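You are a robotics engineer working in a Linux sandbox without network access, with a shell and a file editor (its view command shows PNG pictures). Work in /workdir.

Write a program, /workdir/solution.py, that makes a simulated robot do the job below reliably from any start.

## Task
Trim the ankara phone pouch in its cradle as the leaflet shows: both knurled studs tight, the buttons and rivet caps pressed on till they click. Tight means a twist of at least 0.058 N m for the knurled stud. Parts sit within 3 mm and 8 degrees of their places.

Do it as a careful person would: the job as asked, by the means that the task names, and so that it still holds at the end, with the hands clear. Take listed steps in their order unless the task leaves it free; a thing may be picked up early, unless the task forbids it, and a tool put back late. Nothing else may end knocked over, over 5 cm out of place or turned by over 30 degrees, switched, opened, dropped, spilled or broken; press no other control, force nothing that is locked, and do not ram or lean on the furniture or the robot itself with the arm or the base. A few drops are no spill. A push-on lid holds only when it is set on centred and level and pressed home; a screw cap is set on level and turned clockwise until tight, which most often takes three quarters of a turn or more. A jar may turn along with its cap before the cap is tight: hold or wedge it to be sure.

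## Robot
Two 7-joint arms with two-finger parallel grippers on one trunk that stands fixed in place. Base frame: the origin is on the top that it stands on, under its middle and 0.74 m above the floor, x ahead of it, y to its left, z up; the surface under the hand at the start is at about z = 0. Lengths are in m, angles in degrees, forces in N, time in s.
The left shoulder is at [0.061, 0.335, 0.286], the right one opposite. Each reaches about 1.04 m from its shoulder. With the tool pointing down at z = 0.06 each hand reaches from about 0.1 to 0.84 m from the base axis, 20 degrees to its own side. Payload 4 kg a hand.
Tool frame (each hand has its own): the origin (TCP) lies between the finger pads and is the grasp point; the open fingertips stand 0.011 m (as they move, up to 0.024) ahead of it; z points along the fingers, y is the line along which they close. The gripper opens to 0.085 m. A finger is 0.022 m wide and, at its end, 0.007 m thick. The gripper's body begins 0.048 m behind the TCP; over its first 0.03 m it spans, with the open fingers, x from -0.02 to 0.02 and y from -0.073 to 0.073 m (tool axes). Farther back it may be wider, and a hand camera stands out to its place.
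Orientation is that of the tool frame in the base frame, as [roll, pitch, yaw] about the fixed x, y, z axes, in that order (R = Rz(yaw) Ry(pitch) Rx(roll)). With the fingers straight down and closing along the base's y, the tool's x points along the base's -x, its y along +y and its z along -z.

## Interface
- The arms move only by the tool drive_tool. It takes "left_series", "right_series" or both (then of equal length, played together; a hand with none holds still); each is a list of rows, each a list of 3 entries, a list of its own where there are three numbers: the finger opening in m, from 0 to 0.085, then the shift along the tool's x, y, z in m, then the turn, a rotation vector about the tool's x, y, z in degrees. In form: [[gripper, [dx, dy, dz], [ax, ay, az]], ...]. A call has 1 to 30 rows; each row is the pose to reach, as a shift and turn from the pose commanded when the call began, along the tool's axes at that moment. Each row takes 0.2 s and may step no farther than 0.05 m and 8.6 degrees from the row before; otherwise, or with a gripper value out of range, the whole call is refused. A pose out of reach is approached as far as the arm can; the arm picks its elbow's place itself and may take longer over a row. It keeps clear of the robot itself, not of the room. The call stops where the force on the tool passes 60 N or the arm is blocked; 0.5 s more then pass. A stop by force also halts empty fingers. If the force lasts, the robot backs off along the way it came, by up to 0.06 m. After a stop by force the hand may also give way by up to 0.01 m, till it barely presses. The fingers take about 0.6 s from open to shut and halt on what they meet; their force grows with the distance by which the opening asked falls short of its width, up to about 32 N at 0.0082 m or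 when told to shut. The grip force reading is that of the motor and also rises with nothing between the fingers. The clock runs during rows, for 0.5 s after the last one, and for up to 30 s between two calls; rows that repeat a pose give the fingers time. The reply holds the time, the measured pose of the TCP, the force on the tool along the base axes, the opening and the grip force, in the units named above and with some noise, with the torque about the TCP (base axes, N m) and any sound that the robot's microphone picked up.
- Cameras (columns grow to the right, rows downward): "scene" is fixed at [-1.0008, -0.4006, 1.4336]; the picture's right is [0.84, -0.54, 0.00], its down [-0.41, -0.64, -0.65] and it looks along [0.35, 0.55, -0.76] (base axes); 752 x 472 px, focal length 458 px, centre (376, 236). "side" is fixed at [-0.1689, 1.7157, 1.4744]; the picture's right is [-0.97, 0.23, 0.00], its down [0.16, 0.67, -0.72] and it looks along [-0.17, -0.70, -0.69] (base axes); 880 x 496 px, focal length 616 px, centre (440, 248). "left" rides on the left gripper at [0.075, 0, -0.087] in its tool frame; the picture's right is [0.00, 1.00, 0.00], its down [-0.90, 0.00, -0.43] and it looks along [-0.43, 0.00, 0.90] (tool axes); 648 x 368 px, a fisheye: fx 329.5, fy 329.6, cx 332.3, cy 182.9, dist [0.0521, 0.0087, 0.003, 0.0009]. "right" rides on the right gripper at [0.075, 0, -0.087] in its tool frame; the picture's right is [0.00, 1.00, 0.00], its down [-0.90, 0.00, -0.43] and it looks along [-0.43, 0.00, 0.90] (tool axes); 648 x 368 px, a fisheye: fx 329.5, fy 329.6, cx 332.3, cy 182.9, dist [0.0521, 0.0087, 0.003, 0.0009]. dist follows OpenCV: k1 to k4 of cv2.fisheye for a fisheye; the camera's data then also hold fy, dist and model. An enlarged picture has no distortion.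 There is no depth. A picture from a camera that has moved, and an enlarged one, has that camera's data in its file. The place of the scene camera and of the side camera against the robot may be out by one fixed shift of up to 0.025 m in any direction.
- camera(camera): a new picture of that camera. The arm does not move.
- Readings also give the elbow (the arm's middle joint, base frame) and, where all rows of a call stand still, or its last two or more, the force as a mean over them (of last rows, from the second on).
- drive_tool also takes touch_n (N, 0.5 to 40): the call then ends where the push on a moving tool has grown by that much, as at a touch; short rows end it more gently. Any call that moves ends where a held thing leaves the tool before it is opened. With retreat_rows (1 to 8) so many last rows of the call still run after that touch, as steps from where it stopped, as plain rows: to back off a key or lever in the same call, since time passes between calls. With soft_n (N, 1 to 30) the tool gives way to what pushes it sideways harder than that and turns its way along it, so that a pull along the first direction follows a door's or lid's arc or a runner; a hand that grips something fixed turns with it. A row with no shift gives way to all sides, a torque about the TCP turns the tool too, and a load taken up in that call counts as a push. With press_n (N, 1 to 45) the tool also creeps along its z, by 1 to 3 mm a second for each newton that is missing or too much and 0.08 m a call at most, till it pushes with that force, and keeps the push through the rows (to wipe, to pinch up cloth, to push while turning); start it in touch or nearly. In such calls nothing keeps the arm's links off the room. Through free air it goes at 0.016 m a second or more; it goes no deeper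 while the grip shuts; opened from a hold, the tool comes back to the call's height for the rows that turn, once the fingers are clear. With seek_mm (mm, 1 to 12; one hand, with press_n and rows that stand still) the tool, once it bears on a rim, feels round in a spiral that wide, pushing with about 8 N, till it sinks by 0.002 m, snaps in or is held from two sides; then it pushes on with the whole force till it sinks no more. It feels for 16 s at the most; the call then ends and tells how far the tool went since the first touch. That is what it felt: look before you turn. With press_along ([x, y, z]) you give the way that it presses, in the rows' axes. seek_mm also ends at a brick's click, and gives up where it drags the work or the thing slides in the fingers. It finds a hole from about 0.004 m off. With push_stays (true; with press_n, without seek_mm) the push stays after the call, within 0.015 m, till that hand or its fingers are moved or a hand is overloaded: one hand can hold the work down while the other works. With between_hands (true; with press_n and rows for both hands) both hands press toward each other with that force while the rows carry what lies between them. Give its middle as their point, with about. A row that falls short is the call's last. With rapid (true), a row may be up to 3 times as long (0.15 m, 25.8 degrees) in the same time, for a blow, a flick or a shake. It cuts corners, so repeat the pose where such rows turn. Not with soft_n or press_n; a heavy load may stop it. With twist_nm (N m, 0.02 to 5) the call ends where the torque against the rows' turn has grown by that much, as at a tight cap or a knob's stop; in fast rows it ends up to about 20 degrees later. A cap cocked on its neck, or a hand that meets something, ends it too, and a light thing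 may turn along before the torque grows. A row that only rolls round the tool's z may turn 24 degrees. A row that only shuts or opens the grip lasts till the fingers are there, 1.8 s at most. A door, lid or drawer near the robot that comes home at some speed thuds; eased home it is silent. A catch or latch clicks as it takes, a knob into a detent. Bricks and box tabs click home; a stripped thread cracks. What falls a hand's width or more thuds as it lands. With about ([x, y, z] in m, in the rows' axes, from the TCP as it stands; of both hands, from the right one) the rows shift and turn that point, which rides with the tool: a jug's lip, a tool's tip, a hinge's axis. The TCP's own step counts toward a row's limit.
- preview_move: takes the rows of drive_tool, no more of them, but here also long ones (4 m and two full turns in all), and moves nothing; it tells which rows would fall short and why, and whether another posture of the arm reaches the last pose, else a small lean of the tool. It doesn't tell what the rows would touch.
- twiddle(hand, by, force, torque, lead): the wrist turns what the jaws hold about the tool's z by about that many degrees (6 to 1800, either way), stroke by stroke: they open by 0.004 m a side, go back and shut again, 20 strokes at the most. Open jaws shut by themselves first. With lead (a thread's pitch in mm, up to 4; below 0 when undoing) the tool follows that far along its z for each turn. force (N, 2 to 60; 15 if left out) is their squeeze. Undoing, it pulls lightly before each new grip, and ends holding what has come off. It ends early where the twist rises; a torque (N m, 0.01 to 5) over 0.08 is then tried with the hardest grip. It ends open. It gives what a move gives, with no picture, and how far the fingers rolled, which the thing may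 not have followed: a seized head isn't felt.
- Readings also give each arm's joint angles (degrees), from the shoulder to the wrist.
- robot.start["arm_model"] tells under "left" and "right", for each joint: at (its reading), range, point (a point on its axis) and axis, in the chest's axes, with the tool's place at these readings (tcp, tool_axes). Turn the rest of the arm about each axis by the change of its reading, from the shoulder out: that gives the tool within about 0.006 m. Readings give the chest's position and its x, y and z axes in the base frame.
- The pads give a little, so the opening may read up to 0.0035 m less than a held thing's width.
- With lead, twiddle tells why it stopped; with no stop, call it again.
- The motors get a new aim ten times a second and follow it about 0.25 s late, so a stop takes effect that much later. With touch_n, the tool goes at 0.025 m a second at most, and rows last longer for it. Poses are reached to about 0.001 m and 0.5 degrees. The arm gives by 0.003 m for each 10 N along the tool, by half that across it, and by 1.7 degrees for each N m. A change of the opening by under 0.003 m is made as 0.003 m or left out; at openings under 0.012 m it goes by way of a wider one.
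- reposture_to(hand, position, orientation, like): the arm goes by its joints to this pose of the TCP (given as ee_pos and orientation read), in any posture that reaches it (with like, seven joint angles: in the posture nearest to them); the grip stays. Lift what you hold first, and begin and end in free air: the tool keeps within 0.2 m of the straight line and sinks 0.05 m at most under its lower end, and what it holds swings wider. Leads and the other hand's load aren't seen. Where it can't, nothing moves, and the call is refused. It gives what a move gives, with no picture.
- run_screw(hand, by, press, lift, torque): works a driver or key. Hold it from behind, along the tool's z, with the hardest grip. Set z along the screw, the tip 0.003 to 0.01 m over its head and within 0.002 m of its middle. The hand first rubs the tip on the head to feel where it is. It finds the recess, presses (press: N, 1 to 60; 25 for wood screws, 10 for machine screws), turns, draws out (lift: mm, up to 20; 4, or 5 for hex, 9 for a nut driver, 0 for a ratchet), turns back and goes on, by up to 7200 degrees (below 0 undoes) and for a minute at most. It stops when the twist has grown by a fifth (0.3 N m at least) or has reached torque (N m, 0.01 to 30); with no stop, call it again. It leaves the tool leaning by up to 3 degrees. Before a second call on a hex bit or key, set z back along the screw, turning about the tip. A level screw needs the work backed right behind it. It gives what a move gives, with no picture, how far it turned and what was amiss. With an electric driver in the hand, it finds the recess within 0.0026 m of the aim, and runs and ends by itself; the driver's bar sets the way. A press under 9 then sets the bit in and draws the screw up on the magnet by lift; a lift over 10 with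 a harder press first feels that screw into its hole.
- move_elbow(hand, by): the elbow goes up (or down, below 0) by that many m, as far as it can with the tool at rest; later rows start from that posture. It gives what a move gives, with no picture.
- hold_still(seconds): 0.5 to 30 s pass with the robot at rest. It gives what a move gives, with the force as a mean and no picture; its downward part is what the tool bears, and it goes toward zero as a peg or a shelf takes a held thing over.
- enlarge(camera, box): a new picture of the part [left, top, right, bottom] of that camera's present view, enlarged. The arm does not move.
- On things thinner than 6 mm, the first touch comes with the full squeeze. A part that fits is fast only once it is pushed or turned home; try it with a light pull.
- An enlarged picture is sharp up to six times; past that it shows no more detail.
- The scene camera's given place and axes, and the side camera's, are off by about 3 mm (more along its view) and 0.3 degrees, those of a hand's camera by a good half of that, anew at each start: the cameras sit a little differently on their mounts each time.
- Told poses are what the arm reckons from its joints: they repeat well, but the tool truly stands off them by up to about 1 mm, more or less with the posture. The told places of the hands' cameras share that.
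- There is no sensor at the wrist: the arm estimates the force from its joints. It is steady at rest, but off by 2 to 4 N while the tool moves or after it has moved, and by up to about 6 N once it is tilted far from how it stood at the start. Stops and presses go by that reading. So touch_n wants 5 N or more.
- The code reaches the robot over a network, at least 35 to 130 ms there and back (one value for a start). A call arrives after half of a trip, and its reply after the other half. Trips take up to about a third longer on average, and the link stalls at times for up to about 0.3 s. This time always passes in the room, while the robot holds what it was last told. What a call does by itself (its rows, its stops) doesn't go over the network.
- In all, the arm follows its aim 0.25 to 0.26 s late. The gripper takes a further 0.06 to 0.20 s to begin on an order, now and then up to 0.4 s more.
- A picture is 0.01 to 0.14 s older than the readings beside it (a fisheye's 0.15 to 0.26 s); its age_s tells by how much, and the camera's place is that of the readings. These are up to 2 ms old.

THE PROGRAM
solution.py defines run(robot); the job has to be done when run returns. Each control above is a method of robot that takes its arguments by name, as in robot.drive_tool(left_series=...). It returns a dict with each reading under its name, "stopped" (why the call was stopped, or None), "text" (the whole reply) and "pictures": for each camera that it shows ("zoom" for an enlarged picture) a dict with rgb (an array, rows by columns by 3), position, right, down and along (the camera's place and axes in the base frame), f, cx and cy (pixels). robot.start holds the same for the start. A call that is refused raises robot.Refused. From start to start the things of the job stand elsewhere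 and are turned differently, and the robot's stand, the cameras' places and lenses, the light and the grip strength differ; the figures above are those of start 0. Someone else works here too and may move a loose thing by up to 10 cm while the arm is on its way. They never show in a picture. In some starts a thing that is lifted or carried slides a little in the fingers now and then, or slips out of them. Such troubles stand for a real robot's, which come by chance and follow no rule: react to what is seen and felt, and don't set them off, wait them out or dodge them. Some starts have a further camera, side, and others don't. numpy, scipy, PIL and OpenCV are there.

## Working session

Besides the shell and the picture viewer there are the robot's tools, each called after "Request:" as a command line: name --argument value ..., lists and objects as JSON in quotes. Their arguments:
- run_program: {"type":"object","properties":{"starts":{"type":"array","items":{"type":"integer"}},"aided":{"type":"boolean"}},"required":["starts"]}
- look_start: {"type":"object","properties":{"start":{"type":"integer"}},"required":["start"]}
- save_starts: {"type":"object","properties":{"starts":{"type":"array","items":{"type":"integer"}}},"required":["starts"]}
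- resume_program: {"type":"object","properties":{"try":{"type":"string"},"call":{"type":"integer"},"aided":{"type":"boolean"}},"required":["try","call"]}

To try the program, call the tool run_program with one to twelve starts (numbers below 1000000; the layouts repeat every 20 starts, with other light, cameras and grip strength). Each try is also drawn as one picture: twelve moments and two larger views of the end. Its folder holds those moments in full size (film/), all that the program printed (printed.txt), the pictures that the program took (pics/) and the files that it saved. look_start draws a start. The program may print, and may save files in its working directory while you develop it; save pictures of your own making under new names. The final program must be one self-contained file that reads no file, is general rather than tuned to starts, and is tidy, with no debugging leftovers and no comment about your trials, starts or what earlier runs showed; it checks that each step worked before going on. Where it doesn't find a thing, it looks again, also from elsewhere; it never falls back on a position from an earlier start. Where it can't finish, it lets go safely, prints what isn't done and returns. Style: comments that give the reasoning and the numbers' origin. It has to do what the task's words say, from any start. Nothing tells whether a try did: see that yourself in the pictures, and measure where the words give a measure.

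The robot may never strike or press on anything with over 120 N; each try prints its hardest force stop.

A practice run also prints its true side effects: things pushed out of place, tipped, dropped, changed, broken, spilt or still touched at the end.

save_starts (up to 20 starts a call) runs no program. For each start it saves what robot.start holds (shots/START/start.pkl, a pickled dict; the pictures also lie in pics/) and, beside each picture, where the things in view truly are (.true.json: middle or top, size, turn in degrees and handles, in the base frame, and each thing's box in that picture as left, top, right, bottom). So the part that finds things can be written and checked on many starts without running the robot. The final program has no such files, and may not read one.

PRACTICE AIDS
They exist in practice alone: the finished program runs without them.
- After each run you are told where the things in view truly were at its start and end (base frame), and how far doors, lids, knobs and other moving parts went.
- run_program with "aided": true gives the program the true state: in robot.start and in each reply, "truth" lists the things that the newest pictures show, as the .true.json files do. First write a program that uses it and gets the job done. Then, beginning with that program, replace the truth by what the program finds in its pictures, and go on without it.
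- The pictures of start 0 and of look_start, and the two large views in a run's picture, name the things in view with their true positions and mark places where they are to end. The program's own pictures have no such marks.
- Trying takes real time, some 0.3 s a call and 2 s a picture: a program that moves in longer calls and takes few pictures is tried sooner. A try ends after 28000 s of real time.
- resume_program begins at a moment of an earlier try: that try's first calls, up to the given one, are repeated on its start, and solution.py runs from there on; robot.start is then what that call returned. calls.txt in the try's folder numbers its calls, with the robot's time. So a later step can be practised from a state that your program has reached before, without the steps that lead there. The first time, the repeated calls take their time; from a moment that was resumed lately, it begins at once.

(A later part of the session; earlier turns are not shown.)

```bash
cd /workdir && wc -l dev/src/*.py && cat dev/src/00_head.py dev/src/10_parts.py
```

```text
   82 dev/src/00_head.py
  116 dev/src/10_parts.py
   97 dev/src/20_view.py
  307 dev/src/25_find.py
  139 dev/src/30_pouch.py
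  255 dev/src/40_hand.py
  239 dev/src/50_plan.py
  485 dev/src/60_job.py
 1720 total
"""Trim the ankara phone pouch as its leaflet shows.

The leaflet's order is: two strap loops, two knurled studs, the closing tab, the large
button, three covered buttons, the pocket band and two rivet caps.  Every part goes the
same way: it is found in survey pictures, measured from two sides close up, gripped,
measured again in the fingers over its pin, set down by touch, checked in a new picture,
and then screwed or pressed home.

Lengths are in m and angles in degrees.  Sizes of parts and fingers were measured in
enlarged hand-camera pictures; every place comes from the pictures of the present run.
"""
import copy
import itertools
import math
from dataclasses import dataclass, field, replace

import cv2
import numpy as np
from scipy.optimize import least_squares
from scipy.spatial import cKDTree
from scipy.spatial.transform import Rotation

MM = 0.001
X, Y, Z = np.eye(3)


class Trouble(Exception):
    """A step did not work; the text says what was seen or felt."""


def turn(axis, degrees):
    return Rotation.from_rotvec(np.multiply(axis, degrees), degrees=True).as_matrix()


def wrap(degrees, period=360.0):
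    return (degrees + period / 2) % period - period / 2


def ramp(value, low, high):
    return np.clip((value - low) / (high - low), 0.0, 1.0)


def norm(vector):
    return float(np.linalg.norm(vector))


@dataclass
class Pose:
    """A frame: its origin and its axes (as columns) in the frame that holds it."""
    at: np.ndarray
    axes: np.ndarray = field(default_factory=lambda: np.eye(3))

    @staticmethod
    def level(x, y, z, yaw=0.0):
        return Pose(np.array([x, y, z], float), turn(Z, yaw))

    @property
    def yaw(self):
        return math.degrees(math.atan2(self.axes[1, 0], self.axes[0, 0]))

    @property
    def tilt(self):
        return math.degrees(math.acos(np.clip(self.axes[2, 2], -1.0, 1.0)))

    def place(self, points):
        return np.asarray(points) @ self.axes.T + self.at

    def local(self, points):
        return (np.asarray(points) - self.at) @ self.axes

    def inverse(self):
        return Pose(-self.at @ self.axes, self.axes.T)

    def shifted(self, by):
        return Pose(self.at + by, self.axes)

    def nudged(self, step):
        """Shifted by step[:3] and turned about its origin by the rotation vector step[3:]."""
        return Pose(self.at + step[:3], turn(step[3:], 1.0) @ self.axes)

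    def __matmul__(self, inner):
        return Pose(self.place(inner.at), self.axes @ inner.axes)


# ------------------------------------------------------------------------------- parts

def circle(radius, z, x=0.0, y=0.0, count=32):
    angles = np.linspace(0, 2 * np.pi, count, endpoint=False)
    return np.c_[x + radius * np.cos(angles), y + radius * np.sin(angles), np.full(count, z)] * MM


@dataclass(eq=False)
class Kind:
    """A kind of thing.  Its frame stands in the middle of its underside, z up."""
    name: str
    colour: str
    bodies: list           # clouds of points, each the corners of a convex body
    rings: list            # (circle, +1 on the top or -1 underneath): holes and prints
    flat: bool = False
    metal: bool = False
    snaps: bool = False    # it is pressed onto its pin

    def __post_init__(self):
        self.cloud = np.concatenate(self.bodies)
        self.size = np.ptp(self.cloud, axis=0)
        self.middle = np.array([0.0, 0.0, self.size[2] / 2])

    def seam(self, inset):
        """40 points on each side of a rectangle that lies so far inside the top's edge."""
        corners = np.c_[rectangle(*(self.size[:2] / 2 - inset)), np.full(4, self.size[2])]
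        return np.linspace(corners, np.roll(corners, -1, 0), 50, axis=1)[:, 5:-5].reshape(-1, 3)


def turned(profile, x=0.0, y=0.0, count=48):
    """A turned body, from its (radius, height) profile in mm."""
    return np.concatenate([circle(r, z, x, y, count) for r, z in profile])


def domed_part(name, colour, radius, height, dome):
    """A button or cap: a drum, its lower edge broken, under an elliptic dome."""
    profile = [(radius - 0.5, 0), (radius, 0.5)] + [
        (radius * math.cos(a) + 0.01, height - dome * (1 - math.sin(a)))
        for a in np.radians(range(0, 91, 15))]
    return Kind(name, colour, [turned(profile)], [(circle(2.5, 0), -1)],
                metal=colour == "chrome", snaps=True)


def flat_part(name, colour, corners, holes, rounding):
    """A 4 mm thick patch with 5 mm holes and rounded edges."""
    edge = [(1.6 + rounding * math.sin(a), z + side * rounding * (1 - math.cos(a)))
            for z, side in ((0, 1), (4, -1)) for a in np.radians([0, 45, 90])]
    body = np.concatenate([turned(edge, x, y, 16)
                           for x, y in corners - (1.6 + rounding) * np.sign(corners)])
    return Kind(name, colour, [body], [(circle(2.5, 4, x, y, 16), 1) for x, y in holes], True)


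def rectangle(half_x, half_y):
    return [(half_x, half_y), (-half_x, half_y), (-half_x, -half_y), (half_x, -half_y)]


STRAP = flat_part("strap loop", "navy", rectangle(24, 10), [(-17, 0), (5, 0)], 0.4)
TAB = flat_part("closing tab", "yellow", [(34, 20), (-21.5, 20), (-34, 13), (-34, -13),
                                          (-21.5, -20), (34, -20)], [(-16, 0), (22, 0)], 1.1)
BAND = flat_part("pocket band", "navy", rectangle(24, 45), [(0, 34), (0, -34)], 1.4)
STUD = Kind("knurled stud", "yellow", [turned([(4.5, 0), (7.0, 3), (7.25, 3.5), (7.25, 11.4), (7.0, 12)])],
            [(circle(2.3, 12), 1), (circle(2.9, 0), -1), (circle(4.0, 0), -1)], metal=True)
LARGE = domed_part("large button", "navy", 13.5, 11, 3)
WHITE, ORANGE, GREEN = (domed_part(colour + " button", colour, 10.5, 10, 3)
                        for colour in ("white", "orange", "green"))
CAP = domed_part("rivet cap", "chrome", 7, 8.4, 4.8)
KINDS = STRAP, STUD, TAB, LARGE, WHITE, ORANGE, GREEN, BAND, CAP

TABLE_Z, BOARD_Z, STAND_Z, POUCH_Z = 0.0, 9 * MM, 17 * MM, 27 * MM
LEVELS = TABLE_Z, BOARD_Z, STAND_Z, POUCH_Z, POUCH_Z + 4 * MM

# The pouch's frame lies in the middle of its top, x toward the tab's end and y toward the
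# dotted stripe.  Its 4 mm pins have pointed tips; the two threaded posts are only chamfered.
CLOTH = Kind("pouch", "cloth", [np.c_[rectangle(90, 50), np.zeros(4)] * MM], [], True)
PIN_PLACES = [(-58, 34, 9.7), (-58, -34, 9.7), (-9, 31, 6.2), (-9, 0, 6.2), (-9, -31, 6.2),
              (31, 35, 6.2), (31, -35, 6.2), (38, 0, 10.2), (76, 0, 6.2)]
PINS = Kind("pins", "white",
            [turned([(2, 0), (2, h - 2.5), (0.9, h)], x, y, 16) for x, y, h in PIN_PLACES]
            + [turned([(2, 0), (2, 12.2), (1.3, 13)], 53, y, 16) for y in (35, -35)], [])


@dataclass(eq=False)
class Place:
    """Where a part belongs.  All in mm: its seat in the pouch's frame, the height of its
    tallest pin above the seat, and how high it rests there before it is fastened."""
    kind: Kind
    seat: tuple
    pin: float
    loose: float = 0.0

    def on(self, pouch):
        return pouch @ Pose.level(*np.multiply(self.seat, MM))

    def on_pins(self, height):
        """A part that missed stands on the tips, 4 mm or more higher than one that went on."""
        return height < (self.loose + 2.4) * MM

    def holds(self, pouch, pose):
        """Whether a part at a pose sits on this place's pins."""
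        error = self.on(pouch).inverse() @ pose
        askew = wrap(error.yaw, 180 if self.kind is BAND else 360) if self.kind.flat else 0.0
        return (norm(error.at[:2]) < 3 * MM and self.on_pins(abs(error.at[2]))
                and error.tilt < 12 and abs(askew) < 5)


LEAFLET_STEPS = [
    Place(STRAP, (48, 35, 0), 13), Place(STRAP, (48, -35, 0), 13),
    Place(STUD, (53, 35, 4), 9, 4.7), Place(STUD, (53, -35, 4), 9, 4.7),
    Place(TAB, (54, 0, 0), 10.2),
    Place(LARGE, (38, 0, 4), 6.2, 1.2),
    Place(WHITE, (-9, 31, 0), 6.2, 1.2), Place(ORANGE, (-9, 0, 0), 6.2, 1.2),
    Place(GREEN, (-9, -31, 0), 6.2, 1.2),
    Place(BAND, (-58, 0, 0), 9.7),
    Place(CAP, (-58, 34, 4), 5.7, 1.5), Place(CAP, (-58, -34, 4), 5.7, 1.5)]
```

```bash
cd /workdir && cat dev/src/60_job.py
```

```text
# --------------------------------------------------------------------------------- job

class Job:
    CARRY_Z = 0.09     # of the TCP: a held part then clears a stud on its post by 15 mm
    TRIES = 8          # for each step

    def __init__(self, robot):
        self.robot = robot
        self.right, self.left = Hand(robot, "right"), Hand(robot, "left")
        self.hands = self.right, self.left
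        self.pouch = self.leaflet = None
        self.loose = {}        # kind -> likely poses of loose parts, best first
        self.stands = []       # blocks for the stands that have been emptied
        self.mounted = []      # places whose part is on its pin
        self.done = []         # places whose part is also fastened
        self.failures = []     # (hand, stance) at which a grip or a placing went wrong
        self.attempt = 0       # at the present step; later ones look from elsewhere
        self.heard = 0         # clicks before the present step

    # ---- getting about

    def route(self, start, goal):
        """Waypoints to a goal, over the parts.  The camera stands out 0.1 m, so the wrist turns
        only in a lane between the robot's trunk and the leaflet, and nearly upright."""
        if start.near(goal, 0.075, 10):
            top = max(start.at[2], goal.at[2])
            return [start.raised(top), goal.raised(top), goal]
        far = self.leaflet.foot.at[0] - 0.135 if self.leaflet else 0.38
        ends = [s.raised(max(s.at[2], self.CARRY_Z)) for s in (start, goal)]
        lane = [Stance(np.array([np.clip(s.at[0], 0.22, far), *s.at[1:]]), s.yaw,
                       float(np.clip(s.lean, -22, 22))) for s in ends]
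        return [ends[0], *lane, ends[1], goal]

    def travel(self, hand, goal, step=0.04, rest=2):
        self.clear_way_for(hand)
        hand.move(*self.route(hand.stance, goal), step=step, rest=rest)

    def park(self, hand):
        """Takes a hand up and out to its own side."""
        goal = Stance(np.array([0.35, -0.3 if hand is self.right else 0.62, 0.3]), hand.easy_yaw + 40)
        if not hand.stance.near(goal, 0.02, 10):
            hand.move(*self.route(hand.stance, goal))

    def clear_way_for(self, hand):
        self.park(self.left if hand is self.right else self.right)

    def in_reach(self, hand, *stances):
        """Whether a hand can travel to these stances in turn, once the other has made way."""
        if not all(hand.comfortable(stance) for stance in stances):
            return False
        self.clear_way_for(hand)
        legs = zip((hand.stance, *stances), stances)
        return hand.reaches([point for leg in legs for point in self.route(*leg)])

    def vantage(self, hand, point, yaws, distance, sidestep=0.0):
        """A stance in reach, as upright as may be, from which a hand sees a point, and one
        beside it."""
        for lean, yaw, side in itertools.product((0, 10, -10, 20, -20), yaws, {sidestep, -sidestep}):
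            stance = facing(point, yaw, lean, distance)
            pair = stance.shifted(side * stance.pose.axes[:, 1]), stance
            if (all(clearance(s, hand.OPEN, [], self.leaflet) > 0.015 for s in pair)
                    and self.in_reach(hand, *pair)):
                return pair
        return None

    # ---- looking round

    def overview(self, hand, x, y, leans):
        """Wide pictures from 0.3 m up, steep and slanting, each also enlarged in two halves."""
        views = []
        at = np.array([x, y, 0.3]) + [(0, 0, 0), (-0.04, 0.05, 0), (0.02, -0.05, 0)][self.attempt % 3]
        for lean in leans:
            stance = Stance(at, 0.0 if hand is self.right else -15.0, lean)
            if self.in_reach(hand, stance):
                hand.gap = hand.OPEN
                self.travel(hand, stance)
                views += [hand.picture(), hand.enlarge([40, 0, 340, 230]),
                          hand.enlarge([324, 0, 624, 230])]
        return views

    def find_pouch(self):
        """Finds the pouch in wide pictures, and gives them."""
        views = []
        for y in (0.08, -0.15, 0.2):
            views += self.overview(self.right, 0.33, y, (22, -8))
            pose = spot_pouch([view for view in views if view.dist is not None])
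            if pose:
                self.pouch = self.pouch or Pouch(pose)
                # If it has not been moved, the pose from close by is the better one.
                if norm(pose.at - self.pouch.pose.at) > 6 * MM or abs(wrap(pose.yaw - self.pouch.pose.yaw)) > 3:
                    self.pouch.pose, self.stands = pose, []
                return views
        raise Trouble("the pouch is not to be seen")

    def plain(self, views, kind):
        """Views without what is known to look like a kind of part: the print, mounted parts."""
        if kind.colour == "navy":
            views = [self.pouch.without_print(view) for view in views]
        for place in self.mounted:
            if place.kind.colour == kind.colour or (kind, place.kind) == (CAP, WHITE):
                views = [v.painted(v.cover(place.kind, place.on(self.pouch.pose))) for v in views]
        return views

    def survey(self):
        """Looks over the table within reach and lists where the parts still wanted seem to be."""
        views = self.find_pouch()
        x, y = self.pouch.pose.at[:2]
        views += self.overview(self.right, x + 0.03, y - 0.31, (-8, 22))
        views += self.overview(self.left, x + 0.06, max(y + 0.33, 0.5), (22, 0))
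        self.leaflet = self.leaflet or Leaflet([v for v in views if v.dist is not None], self.pouch.pose)
        # Large parts come first and claim their ground: a corner of the band looks like a strap.
        claimed, plain, self.loose = [], {}, {}
        for kind in sorted(filter(self.wanted, KINDS), key=lambda kind: -kind.size.prod()):
            if kind.colour not in plain:
                plain[kind.colour] = self.plain(views, kind)
            # A level of 11 mm cuts a stud on the table or on the board; the rest lie higher.
            level = Pose.level(x + 0.06, y - 0.06, 11 * MM if kind is STUD else 21 * MM)
            points = grid(level, 0.3, 0.48, 3 * MM if kind.flat else 1.5 * MM)
            poses = [pose for _, pose in candidates(plain[kind.colour], kind, points, 14)
                     if self.is_free(kind, pose.at, claimed)]
            # Of two like parts the one nearer the pouch goes first, for it may be in the way.
            likely = sorted(poses[:self.wanted(kind)], key=lambda p: norm(p.at - self.pouch.pose.at))
            self.loose[kind] = likely + poses[len(likely):5]
            claimed += [(kind, pose) for pose in likely]

    def wanted(self, kind):
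        return sum(place.kind is kind and place not in self.mounted for place in LEAFLET_STEPS)

    def is_free(self, kind, point, claimed):
        """Rules out the leaflet's own pictures, and parts of this colour that are known."""
        x, y, _ = self.leaflet.foot.local(point)
        return not (x > -4 * MM and abs(y) < 0.225 + 0.3 * x) and not any(
            other.colour == kind.colour and block_of(other, pose).gap_to(point) < 4 * MM
            for other, pose in claimed)

    def calibrate(self, hand):
        """Corrects a hand camera's mount on the bare pins, and learns the pouch's print."""
        views, poses = [], []
        hand.gap = hand.OPEN
        middle = self.pouch.pose.place([9 * MM, 0, 0])
        for distance in (0.12, 0.14):
            for yaw in (0, -90, -180) if hand is self.right else (-90, -180, -270):
                stances = self.vantage(hand, middle, [yaw, yaw - 30, yaw + 30], distance)
                if stances:
                    self.travel(hand, stances[0], rest=4)
                    view = hand.look(middle, 0.09)
                    share, pose = fit_pins(view, self.pouch.pose)
                    if share > SEEN:
                        views.append(view)
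                        poses.append(pose)
            if len(views) >= 3:
                mount, pose, misfit = solve_mount(views, poses)
                if misfit < 0.5 * MM:
                    hand.mount, self.pouch.pose = mount, pose
                    for view in views:
                        self.pouch.learn(view, fit_outline([view], PINS, pose, SLIDE + RISE + SPIN)[1])
                    return
        raise Trouble(f"the {hand.side} camera does not make out the pins")

    def relocate(self, hand, point):
        """Finds the pouch anew round a point, in the frame of this hand as it stands."""
        if not any(self.pouch.locate(hand.look(point, radius)) for radius in (0.06, 0.09)):
            raise Trouble("the pouch's print is not recognised")

    def inspect(self, kind, point):
        """A part's pose from two close pictures 60 mm apart, or None if it is not there."""
        yaws = np.roll([0, 45, -45, 90, -90, 135, -135], -3 * self.attempt)
        for hand in sorted(self.hands, key=lambda hand: abs(norm(point - hand.shoulder) - 0.45)):
            stances = self.vantage(hand, point, hand.easy_yaw + yaws, 0.09, 0.06)
            if stances:
                hand.gap, views = hand.OPEN, []
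                for stance in stances:
                    self.travel(hand, stance, rest=3)
                    views.append(hand.look(point, 0.022 + 0.55 * kind.size.max()))
                return measure(views, self.plain(views, kind), kind, point)
        return None

    def find(self, kind):
        """The pose of a loose part."""
        while self.loose.get(kind):
            pose = self.inspect(kind, self.loose[kind].pop(0).at)
            if pose:
                self.loose[kind] = [other for other in self.loose[kind]
                                    if norm((other.at - pose.at)[:2]) > 0.012]
                return pose
        raise Trouble(f"no loose {kind.name} is to be seen")

    def refit(self, hand, kind, pose, reach):
        """A part's pose in a new picture, from a good guess; None if it is not there."""
        view = hand.look(pose.place(kind.middle), 0.55 * kind.size.max() + reach + 3 * MM)
        spin = SPIN if kind.flat else []
        tries = [slide_outline([view], kind, pose.nudged(np.r_[np.zeros(5), off]), reach)
                 for off in ((-3, -1.5, 0, 1.5, 3) if spin else (0,))]
        share, pose = fit_outline([view], kind, max(tries, key=lambda t: t[0])[1], SLIDE + spin)
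        return pose if share > 0.7 * SEEN else None

    # ---- taking a part

    def planner(self, kind, pose):
        """A planner that knows the fixture, the mounted parts and the other loose ones."""
        blocks = fixture_blocks(self.pouch.pose) + self.stands
        blocks += [block_of(place.kind, place.on(self.pouch.pose)) for place in self.mounted]
        for other, poses in self.loose.items():
            blocks += [block_of(other, guess.shifted(-4 * MM * Z))
                       for guess in poses[:self.wanted(other) - (other is kind)]
                       if norm((guess.at - pose.place(kind.middle))[:2]) > 12 * MM]
        return Planner(kind, pose, self.pouch.pose, blocks, self.leaflet, self.failures)

    def plan(self, place, pose):
        """The best plan in reach.  A part that does not lie square and upright, or leaves the
        fingers too little room, is first laid down on a free spot."""
        planner = self.planner(place.kind, pose)
        plans = planner.to_seat(self.hands, place) if pose.tilt < 0.01 else []
        if min((plan.cost for plan in plans), default=math.inf) > 12:
            plans += [replace(plan, cost=plan.cost + 12) for plan in planner.to_free_spot(self.hands)]
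        plans = sorted((plan for plan in plans if plan.cost < 100), key=lambda plan: plan.cost)
        # Plans are tried in bands of like cost, hand by hand, since the other hand has to make
        # way for each trial.  Those of a band are much alike, so only some are tried.
        for _, band in itertools.groupby(plans, lambda plan: (plan.cost - plans[0].cost) // 5):
            band = list(band)
            for hand in dict.fromkeys(plan.hand for plan in band):
                own = [plan for plan in band if plan.hand is hand]
                for plan in own[:3] + own[3::max(1, len(own) // 8)]:
                    if self.in_reach(hand, plan.pick, plan.drop):
                        return plan
        raise Trouble(f"there is no room to grip the {place.kind.name}")

    def grip(self, plan, kind, pose):
        """Grips a part and measures how it lies in the fingers."""
        hand, width = plan.hand, grip_width(kind, pose)
        hand.gap = width + 2 * MARGIN
        height = pose.place(kind.cloud)[:, 2].max() - underside(kind, pose) + 8 * MM
        self.travel(hand, plan.pick.shifted(height * Z), rest=3)
        seen = self.refit(hand, kind, pose, 4.5 * MM)
        if not seen:
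            raise Trouble(f"the {kind.name} is no longer where it was")
        stance, _ = grip_stance(kind, seen, plan.pick.yaw + wrap(seen.yaw - pose.yaw), plan.pick.lean,
                                plan.aside)
        hand.move(stance.shifted(height * Z))
        hand.settle(stance.at + height * Z, tolerance=0.6 * MM)
        if hand.sink(height, step=3 * MM, force=8) and hand.tool.at[2] > stance.at[2] + 1.5 * MM:
            raise Trouble(f"the fingers met something beside the {kind.name}")
        if kind.flat and not on_stand(kind, pose):
            # There are only 4 mm to take hold of, so the fingertips feel for the ground.
            hand.sink(5 * MM, step=0.8 * MM)
            hand.back_off(fingertip(width) - fingertip(hand.gap))
        else:
            hand.settle(stance.at, tolerance=0.5 * MM)
        # 5 mm short of the width squeezes with about 27 N, which marks none of the parts.
        hand.set_gap(width - 5 * MM)
        # The closing fingers centre the part between them.
        held = hand.tool.inverse() @ seen
        held.at[1] -= held.place(kind.middle)[1]
        hand.load = Load(kind, held, width)
        hand.check_hold()
        seen = self.refit(hand, kind, hand.tool @ held, 2 * MM)
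        if seen:
            hand.load.held = hand.tool.inverse() @ seen
        if on_stand(kind, pose):
            self.stands.append(Block(pose, tuple(0.33 * kind.size[:2]), STAND_Z + 5 * MM * kind.snaps))
        hand.lift(0.012, step=0.004)

    def lay_down(self, hand, stance):
        """Lays the held part on the board under a stance."""
        kind = hand.load.kind
        self.travel(hand, stance, step=0.025)
        hand.sink(Planner.HOVER + 5 * MM, step=2 * MM)
        hand.back_off(MM)
        self.loose.setdefault(kind, []).insert(0, Pose((hand.tool @ hand.load.held).place(kind.middle)))
        hand.let_go()

    # ---- setting it on its pins

    def clicked(self):
        return self.right.clicks + self.left.clicks > self.heard

    def set_down(self, hand, place, drop):
        """Carries the held part to its place and lowers it until it sits on its pins."""
        kind, load, hover = place.kind, hand.load, (place.pin + 4) * MM

        def is_down():
            # Leaning fingers meet the cloth before the part does.
            seat = place.on(self.pouch.pose).at[2]
            return (place.on_pins((hand.tool @ load.held).at[2] - seat)
                    or hand.lowest < seat + 1.5 * MM or self.clicked())

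        self.travel(hand, drop.shifted(hover * Z), step=0.025, rest=3)
        for trial in range(4):
            hand.check_hold()
            self.relocate(hand, place.on(self.pouch.pose).at)
            seen = self.refit(hand, kind, hand.tool @ load.held, 2.5 * MM) or hand.tool @ load.held
            load.held, target = hand.tool.inverse() @ seen, place.on(self.pouch.pose)
            askew = wrap(target.yaw - seen.yaw, 180) if kind.flat else 0.0
            hand.move(Stance(hand.stance.at + target.at - seen.at + (hover - 2 * MM) * Z,
                             hand.stance.yaw + askew, hand.stance.lean), rest=1)
            hand.settle(target.at + (hover - 2 * MM) * Z, load.held.at)
            hand.sink(hover + (1 - place.loose) * MM)
            hand.check_hold()
            if trial and not is_down():
                # The rim has caught on a pin's tip again: feel round for the hole.  This may
                # drag the board by a few mm, so a second look comes first.
                hand.push(12, 1.0, seek_mm=3)
            if is_down():
                hand.let_go()
                return
            hand.back_off(target.at[2] + hover - (hand.tool @ load.held).at[2])
        raise Trouble(f"the {kind.name} does not go onto its pin")

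    def bring(self, place):
        """Gets a loose part onto its pins; gives the hand that is nearest then."""
        kind = place.kind
        for _ in range(6):
            pose = self.find(kind)
            if place.holds(self.pouch.pose, pose):
                return self.right
            plan = self.plan(place, pose)
            try:
                self.grip(plan, kind, pose)
                if plan.to_seat:
                    self.set_down(plan.hand, place, plan.drop)
                    return plan.hand
                self.lay_down(plan.hand, plan.drop)
            except Trouble:
                self.failures.append((plan.hand, plan.hand.stance))
                raise
        raise Trouble(f"the {kind.name} does not come to lie upright")

    # ---- fastening

    def over_seat(self, place, hand):
        """Brings a hand straight over a seat, free to turn; this hand if it can."""
        above = place.on(self.pouch.pose).at * [1, 1, 0] + (POUCH_Z + 0.085) * Z
        for hand in dict.fromkeys((hand, *self.hands)):
            yaws = [hand.stance.yaw, *(hand.easy_yaw + np.array([0, -60, 60]))]
            for yaw in np.roll(yaws, -self.attempt):
                low = Stance(above - 0.06 * Z, yaw)
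                if (all(hand.comfortable(Stance(low.at, yaw + more)) for more in (-60, 60))
                        and self.in_reach(hand, Stance(above, yaw), low)):
                    hand.gap = hand.OPEN
                    self.travel(hand, Stance(above, yaw), rest=3)
                    return hand
        raise Trouble(f"no hand reaches straight down on the {place.kind.name}")

    def height_on_pins(self, hand, place):
        """How far above its seat a picture shows a part; infinite if it is not there."""
        kind = place.kind
        self.relocate(hand, place.on(self.pouch.pose).at)
        target = place.on(self.pouch.pose)
        view = hand.look(target.place(kind.middle), 0.55 * kind.size.max() + 8 * MM)
        if kind.flat:
            return 0.0 if lies_flat(view, kind, target) else math.inf
        tries = [slide_outline([view], kind, target.shifted(rise * MM * Z), 0.35 * MM)
                 for rise in np.arange(-1, place.pin + 1, 0.5)]
        share, fitted = fit_outline([view], kind, max(tries, key=lambda t: t[0])[1], SLIDE)
        if share < 0.8 * SEEN:
            return math.inf
        # The part is on the pin's axis, so where the line of sight to it passes that axis.
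        sight = fitted.at - view.camera.at
        along = (target.at - view.camera.at)[:2] @ sight[:2] / (sight[:2] @ sight[:2])
        return view.camera.at[2] + along * sight[2] - target.at[2]

    def press_home(self, hand, place):
        """Presses a button or cap with the shut fingertips until it clicks.  The grip alone
        could not: a part slides in it at about 27 N."""
        above = place.on(self.pouch.pose).at + (place.kind.size[2] + 7 * MM + fingertip(0.0)) * Z
        hand.set_gap(0.0)
        hand.move(Stance(above, hand.stance.yaw), step=0.02)
        hand.settle(above, tolerance=0.5 * MM)
        hand.sink(10 * MM)
        for force in (25, 45, 45):
            if not self.clicked():
                hand.push(force, 1.4)
        hand.back_off(0.02)

    def screw_home(self, hand, place):
        """Runs a stud down its post and tightens it."""
        width = STUD.size[0]
        # At 5 mm over the strap the fingertips hold the knurl all the way down, and they pass
        # over the strap's own pin and D-ring.
        axis = place.on(self.pouch.pose).at + (5 * MM + fingertip(width)) * Z
        hand.set_gap(width + 2 * MARGIN)
        hand.move(Stance(axis + 0.017 * Z, hand.stance.yaw), step=0.02)
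        hand.settle(axis + 0.017 * Z)
        if hand.sink(0.017, step=3 * MM, force=8):
            raise Trouble("the fingers met something beside the stud")
        # The thread's 4.7 mm at a pitch of 0.7 mm are 2400 degrees.  The twist asked for is about
        # twice the 0.058 N m that count as tight, and it has to come up twice running.
        yaw, stops = hand.stance.yaw, 0
        for _ in range(8):
            hand.settle(axis)
            hand.set_gap(width - 3.5 * MM)
            stopped = hand.twiddle(by=720, force=20, torque=0.11, lead=0.7)
            hand.set_gap(width + 1.5 * MARGIN)
            hand.move(Stance(hand.stance.at, yaw))
            stops = stops + 1 if "rose to the torque" in str(stopped) else 0
            if stops == 2:
                hand.back_off(0.02)
                return
        raise Trouble("the stud does not come tight")

    def fasten(self, place, hand):
        """Checks in a picture that a part is on its pins, and screws or presses it home."""
        kind = place.kind
        hand = self.over_seat(place, self.right if kind is STUD else hand)
        if not self.clicked() and not place.on_pins(self.height_on_pins(hand, place)):
            self.mounted.remove(place)
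            raise Trouble(f"the {kind.name} is not on its pin")
        if kind is STUD:
            self.screw_home(hand, place)
        elif kind.snaps and not self.clicked():
            self.press_home(hand, place)
        # A stud has to be down by its 4.7 mm.  A click tells more surely than a picture that a
        # button has gone down its 1.2 mm, so the picture counts only where none was heard.
        if kind is STUD or (kind.snaps and not self.clicked()):
            height = self.height_on_pins(self.over_seat(place, hand), place)
            if height > (2 * MM if kind is STUD else 0.7 * MM):
                raise Trouble(f"the {kind.name} is not home")

    # ---- the whole

    def free_hands(self):
        """After a mishap: lays down what is still held, and takes both hands up and away."""
        for hand in sorted(self.hands, key=lambda hand: hand.tool.at[2]):
            if hand.holds_load() and not self.clicked():
                hand.back_off(0.02)
                planner = self.planner(hand.load.kind, hand.tool @ hand.load.held)
                for _, stance in planner.free_spots(hand, hand.stance.lean)[:20]:
                    if self.in_reach(hand, stance):
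                        self.lay_down(hand, stance)
                        break
            if hand.load or hand.tool.at[2] < self.CARRY_Z:
                hand.let_go()
            try:
                self.park(hand)
            except Trouble:
                hand.unwind()

    def prepare(self):
        if not self.attempt:
            self.survey()
        for hand in (self.left, self.right):
            self.calibrate(hand)

    def fit(self, place):
        """One step of the leaflet."""
        hand = self.right
        if place not in self.mounted:
            if self.attempt:
                # A part that was let go or slipped over its pin may well sit on it.
                self.loose[place.kind].insert(0, Pose(place.on(self.pouch.pose).place(place.kind.middle)))
            hand = self.bring(place)
            self.mounted.append(place)
        self.fasten(place, hand)
        self.done.append(place)

    def persist(self, step, *arguments):
        """Does a step; after a mishap it takes stock of the table and tries again."""
        self.heard, self.failures = self.right.clicks + self.left.clicks, []
        for self.attempt in range(self.TRIES):
            try:
                if self.attempt:
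                    self.free_hands()
                    self.survey()
                return step(*arguments)
            except (Trouble, self.robot.Refused) as trouble:
                print(f"Mishap: {trouble}")
        raise Trouble("the step keeps failing")

    def trim(self):
        self.persist(self.prepare)
        for place in LEAFLET_STEPS:
            self.persist(self.fit, place)


def run(robot):
    job = Job(robot)
    for step in (job.trim, job.free_hands):
        try:
            step()
        except (Trouble, robot.Refused) as trouble:
            print(f"Giving up: {trouble}")
    missing = [place.kind.name for place in LEAFLET_STEPS if place not in job.done]
    print("Not done: " + ", ".join(missing) if missing else "The pouch is trimmed.")
```

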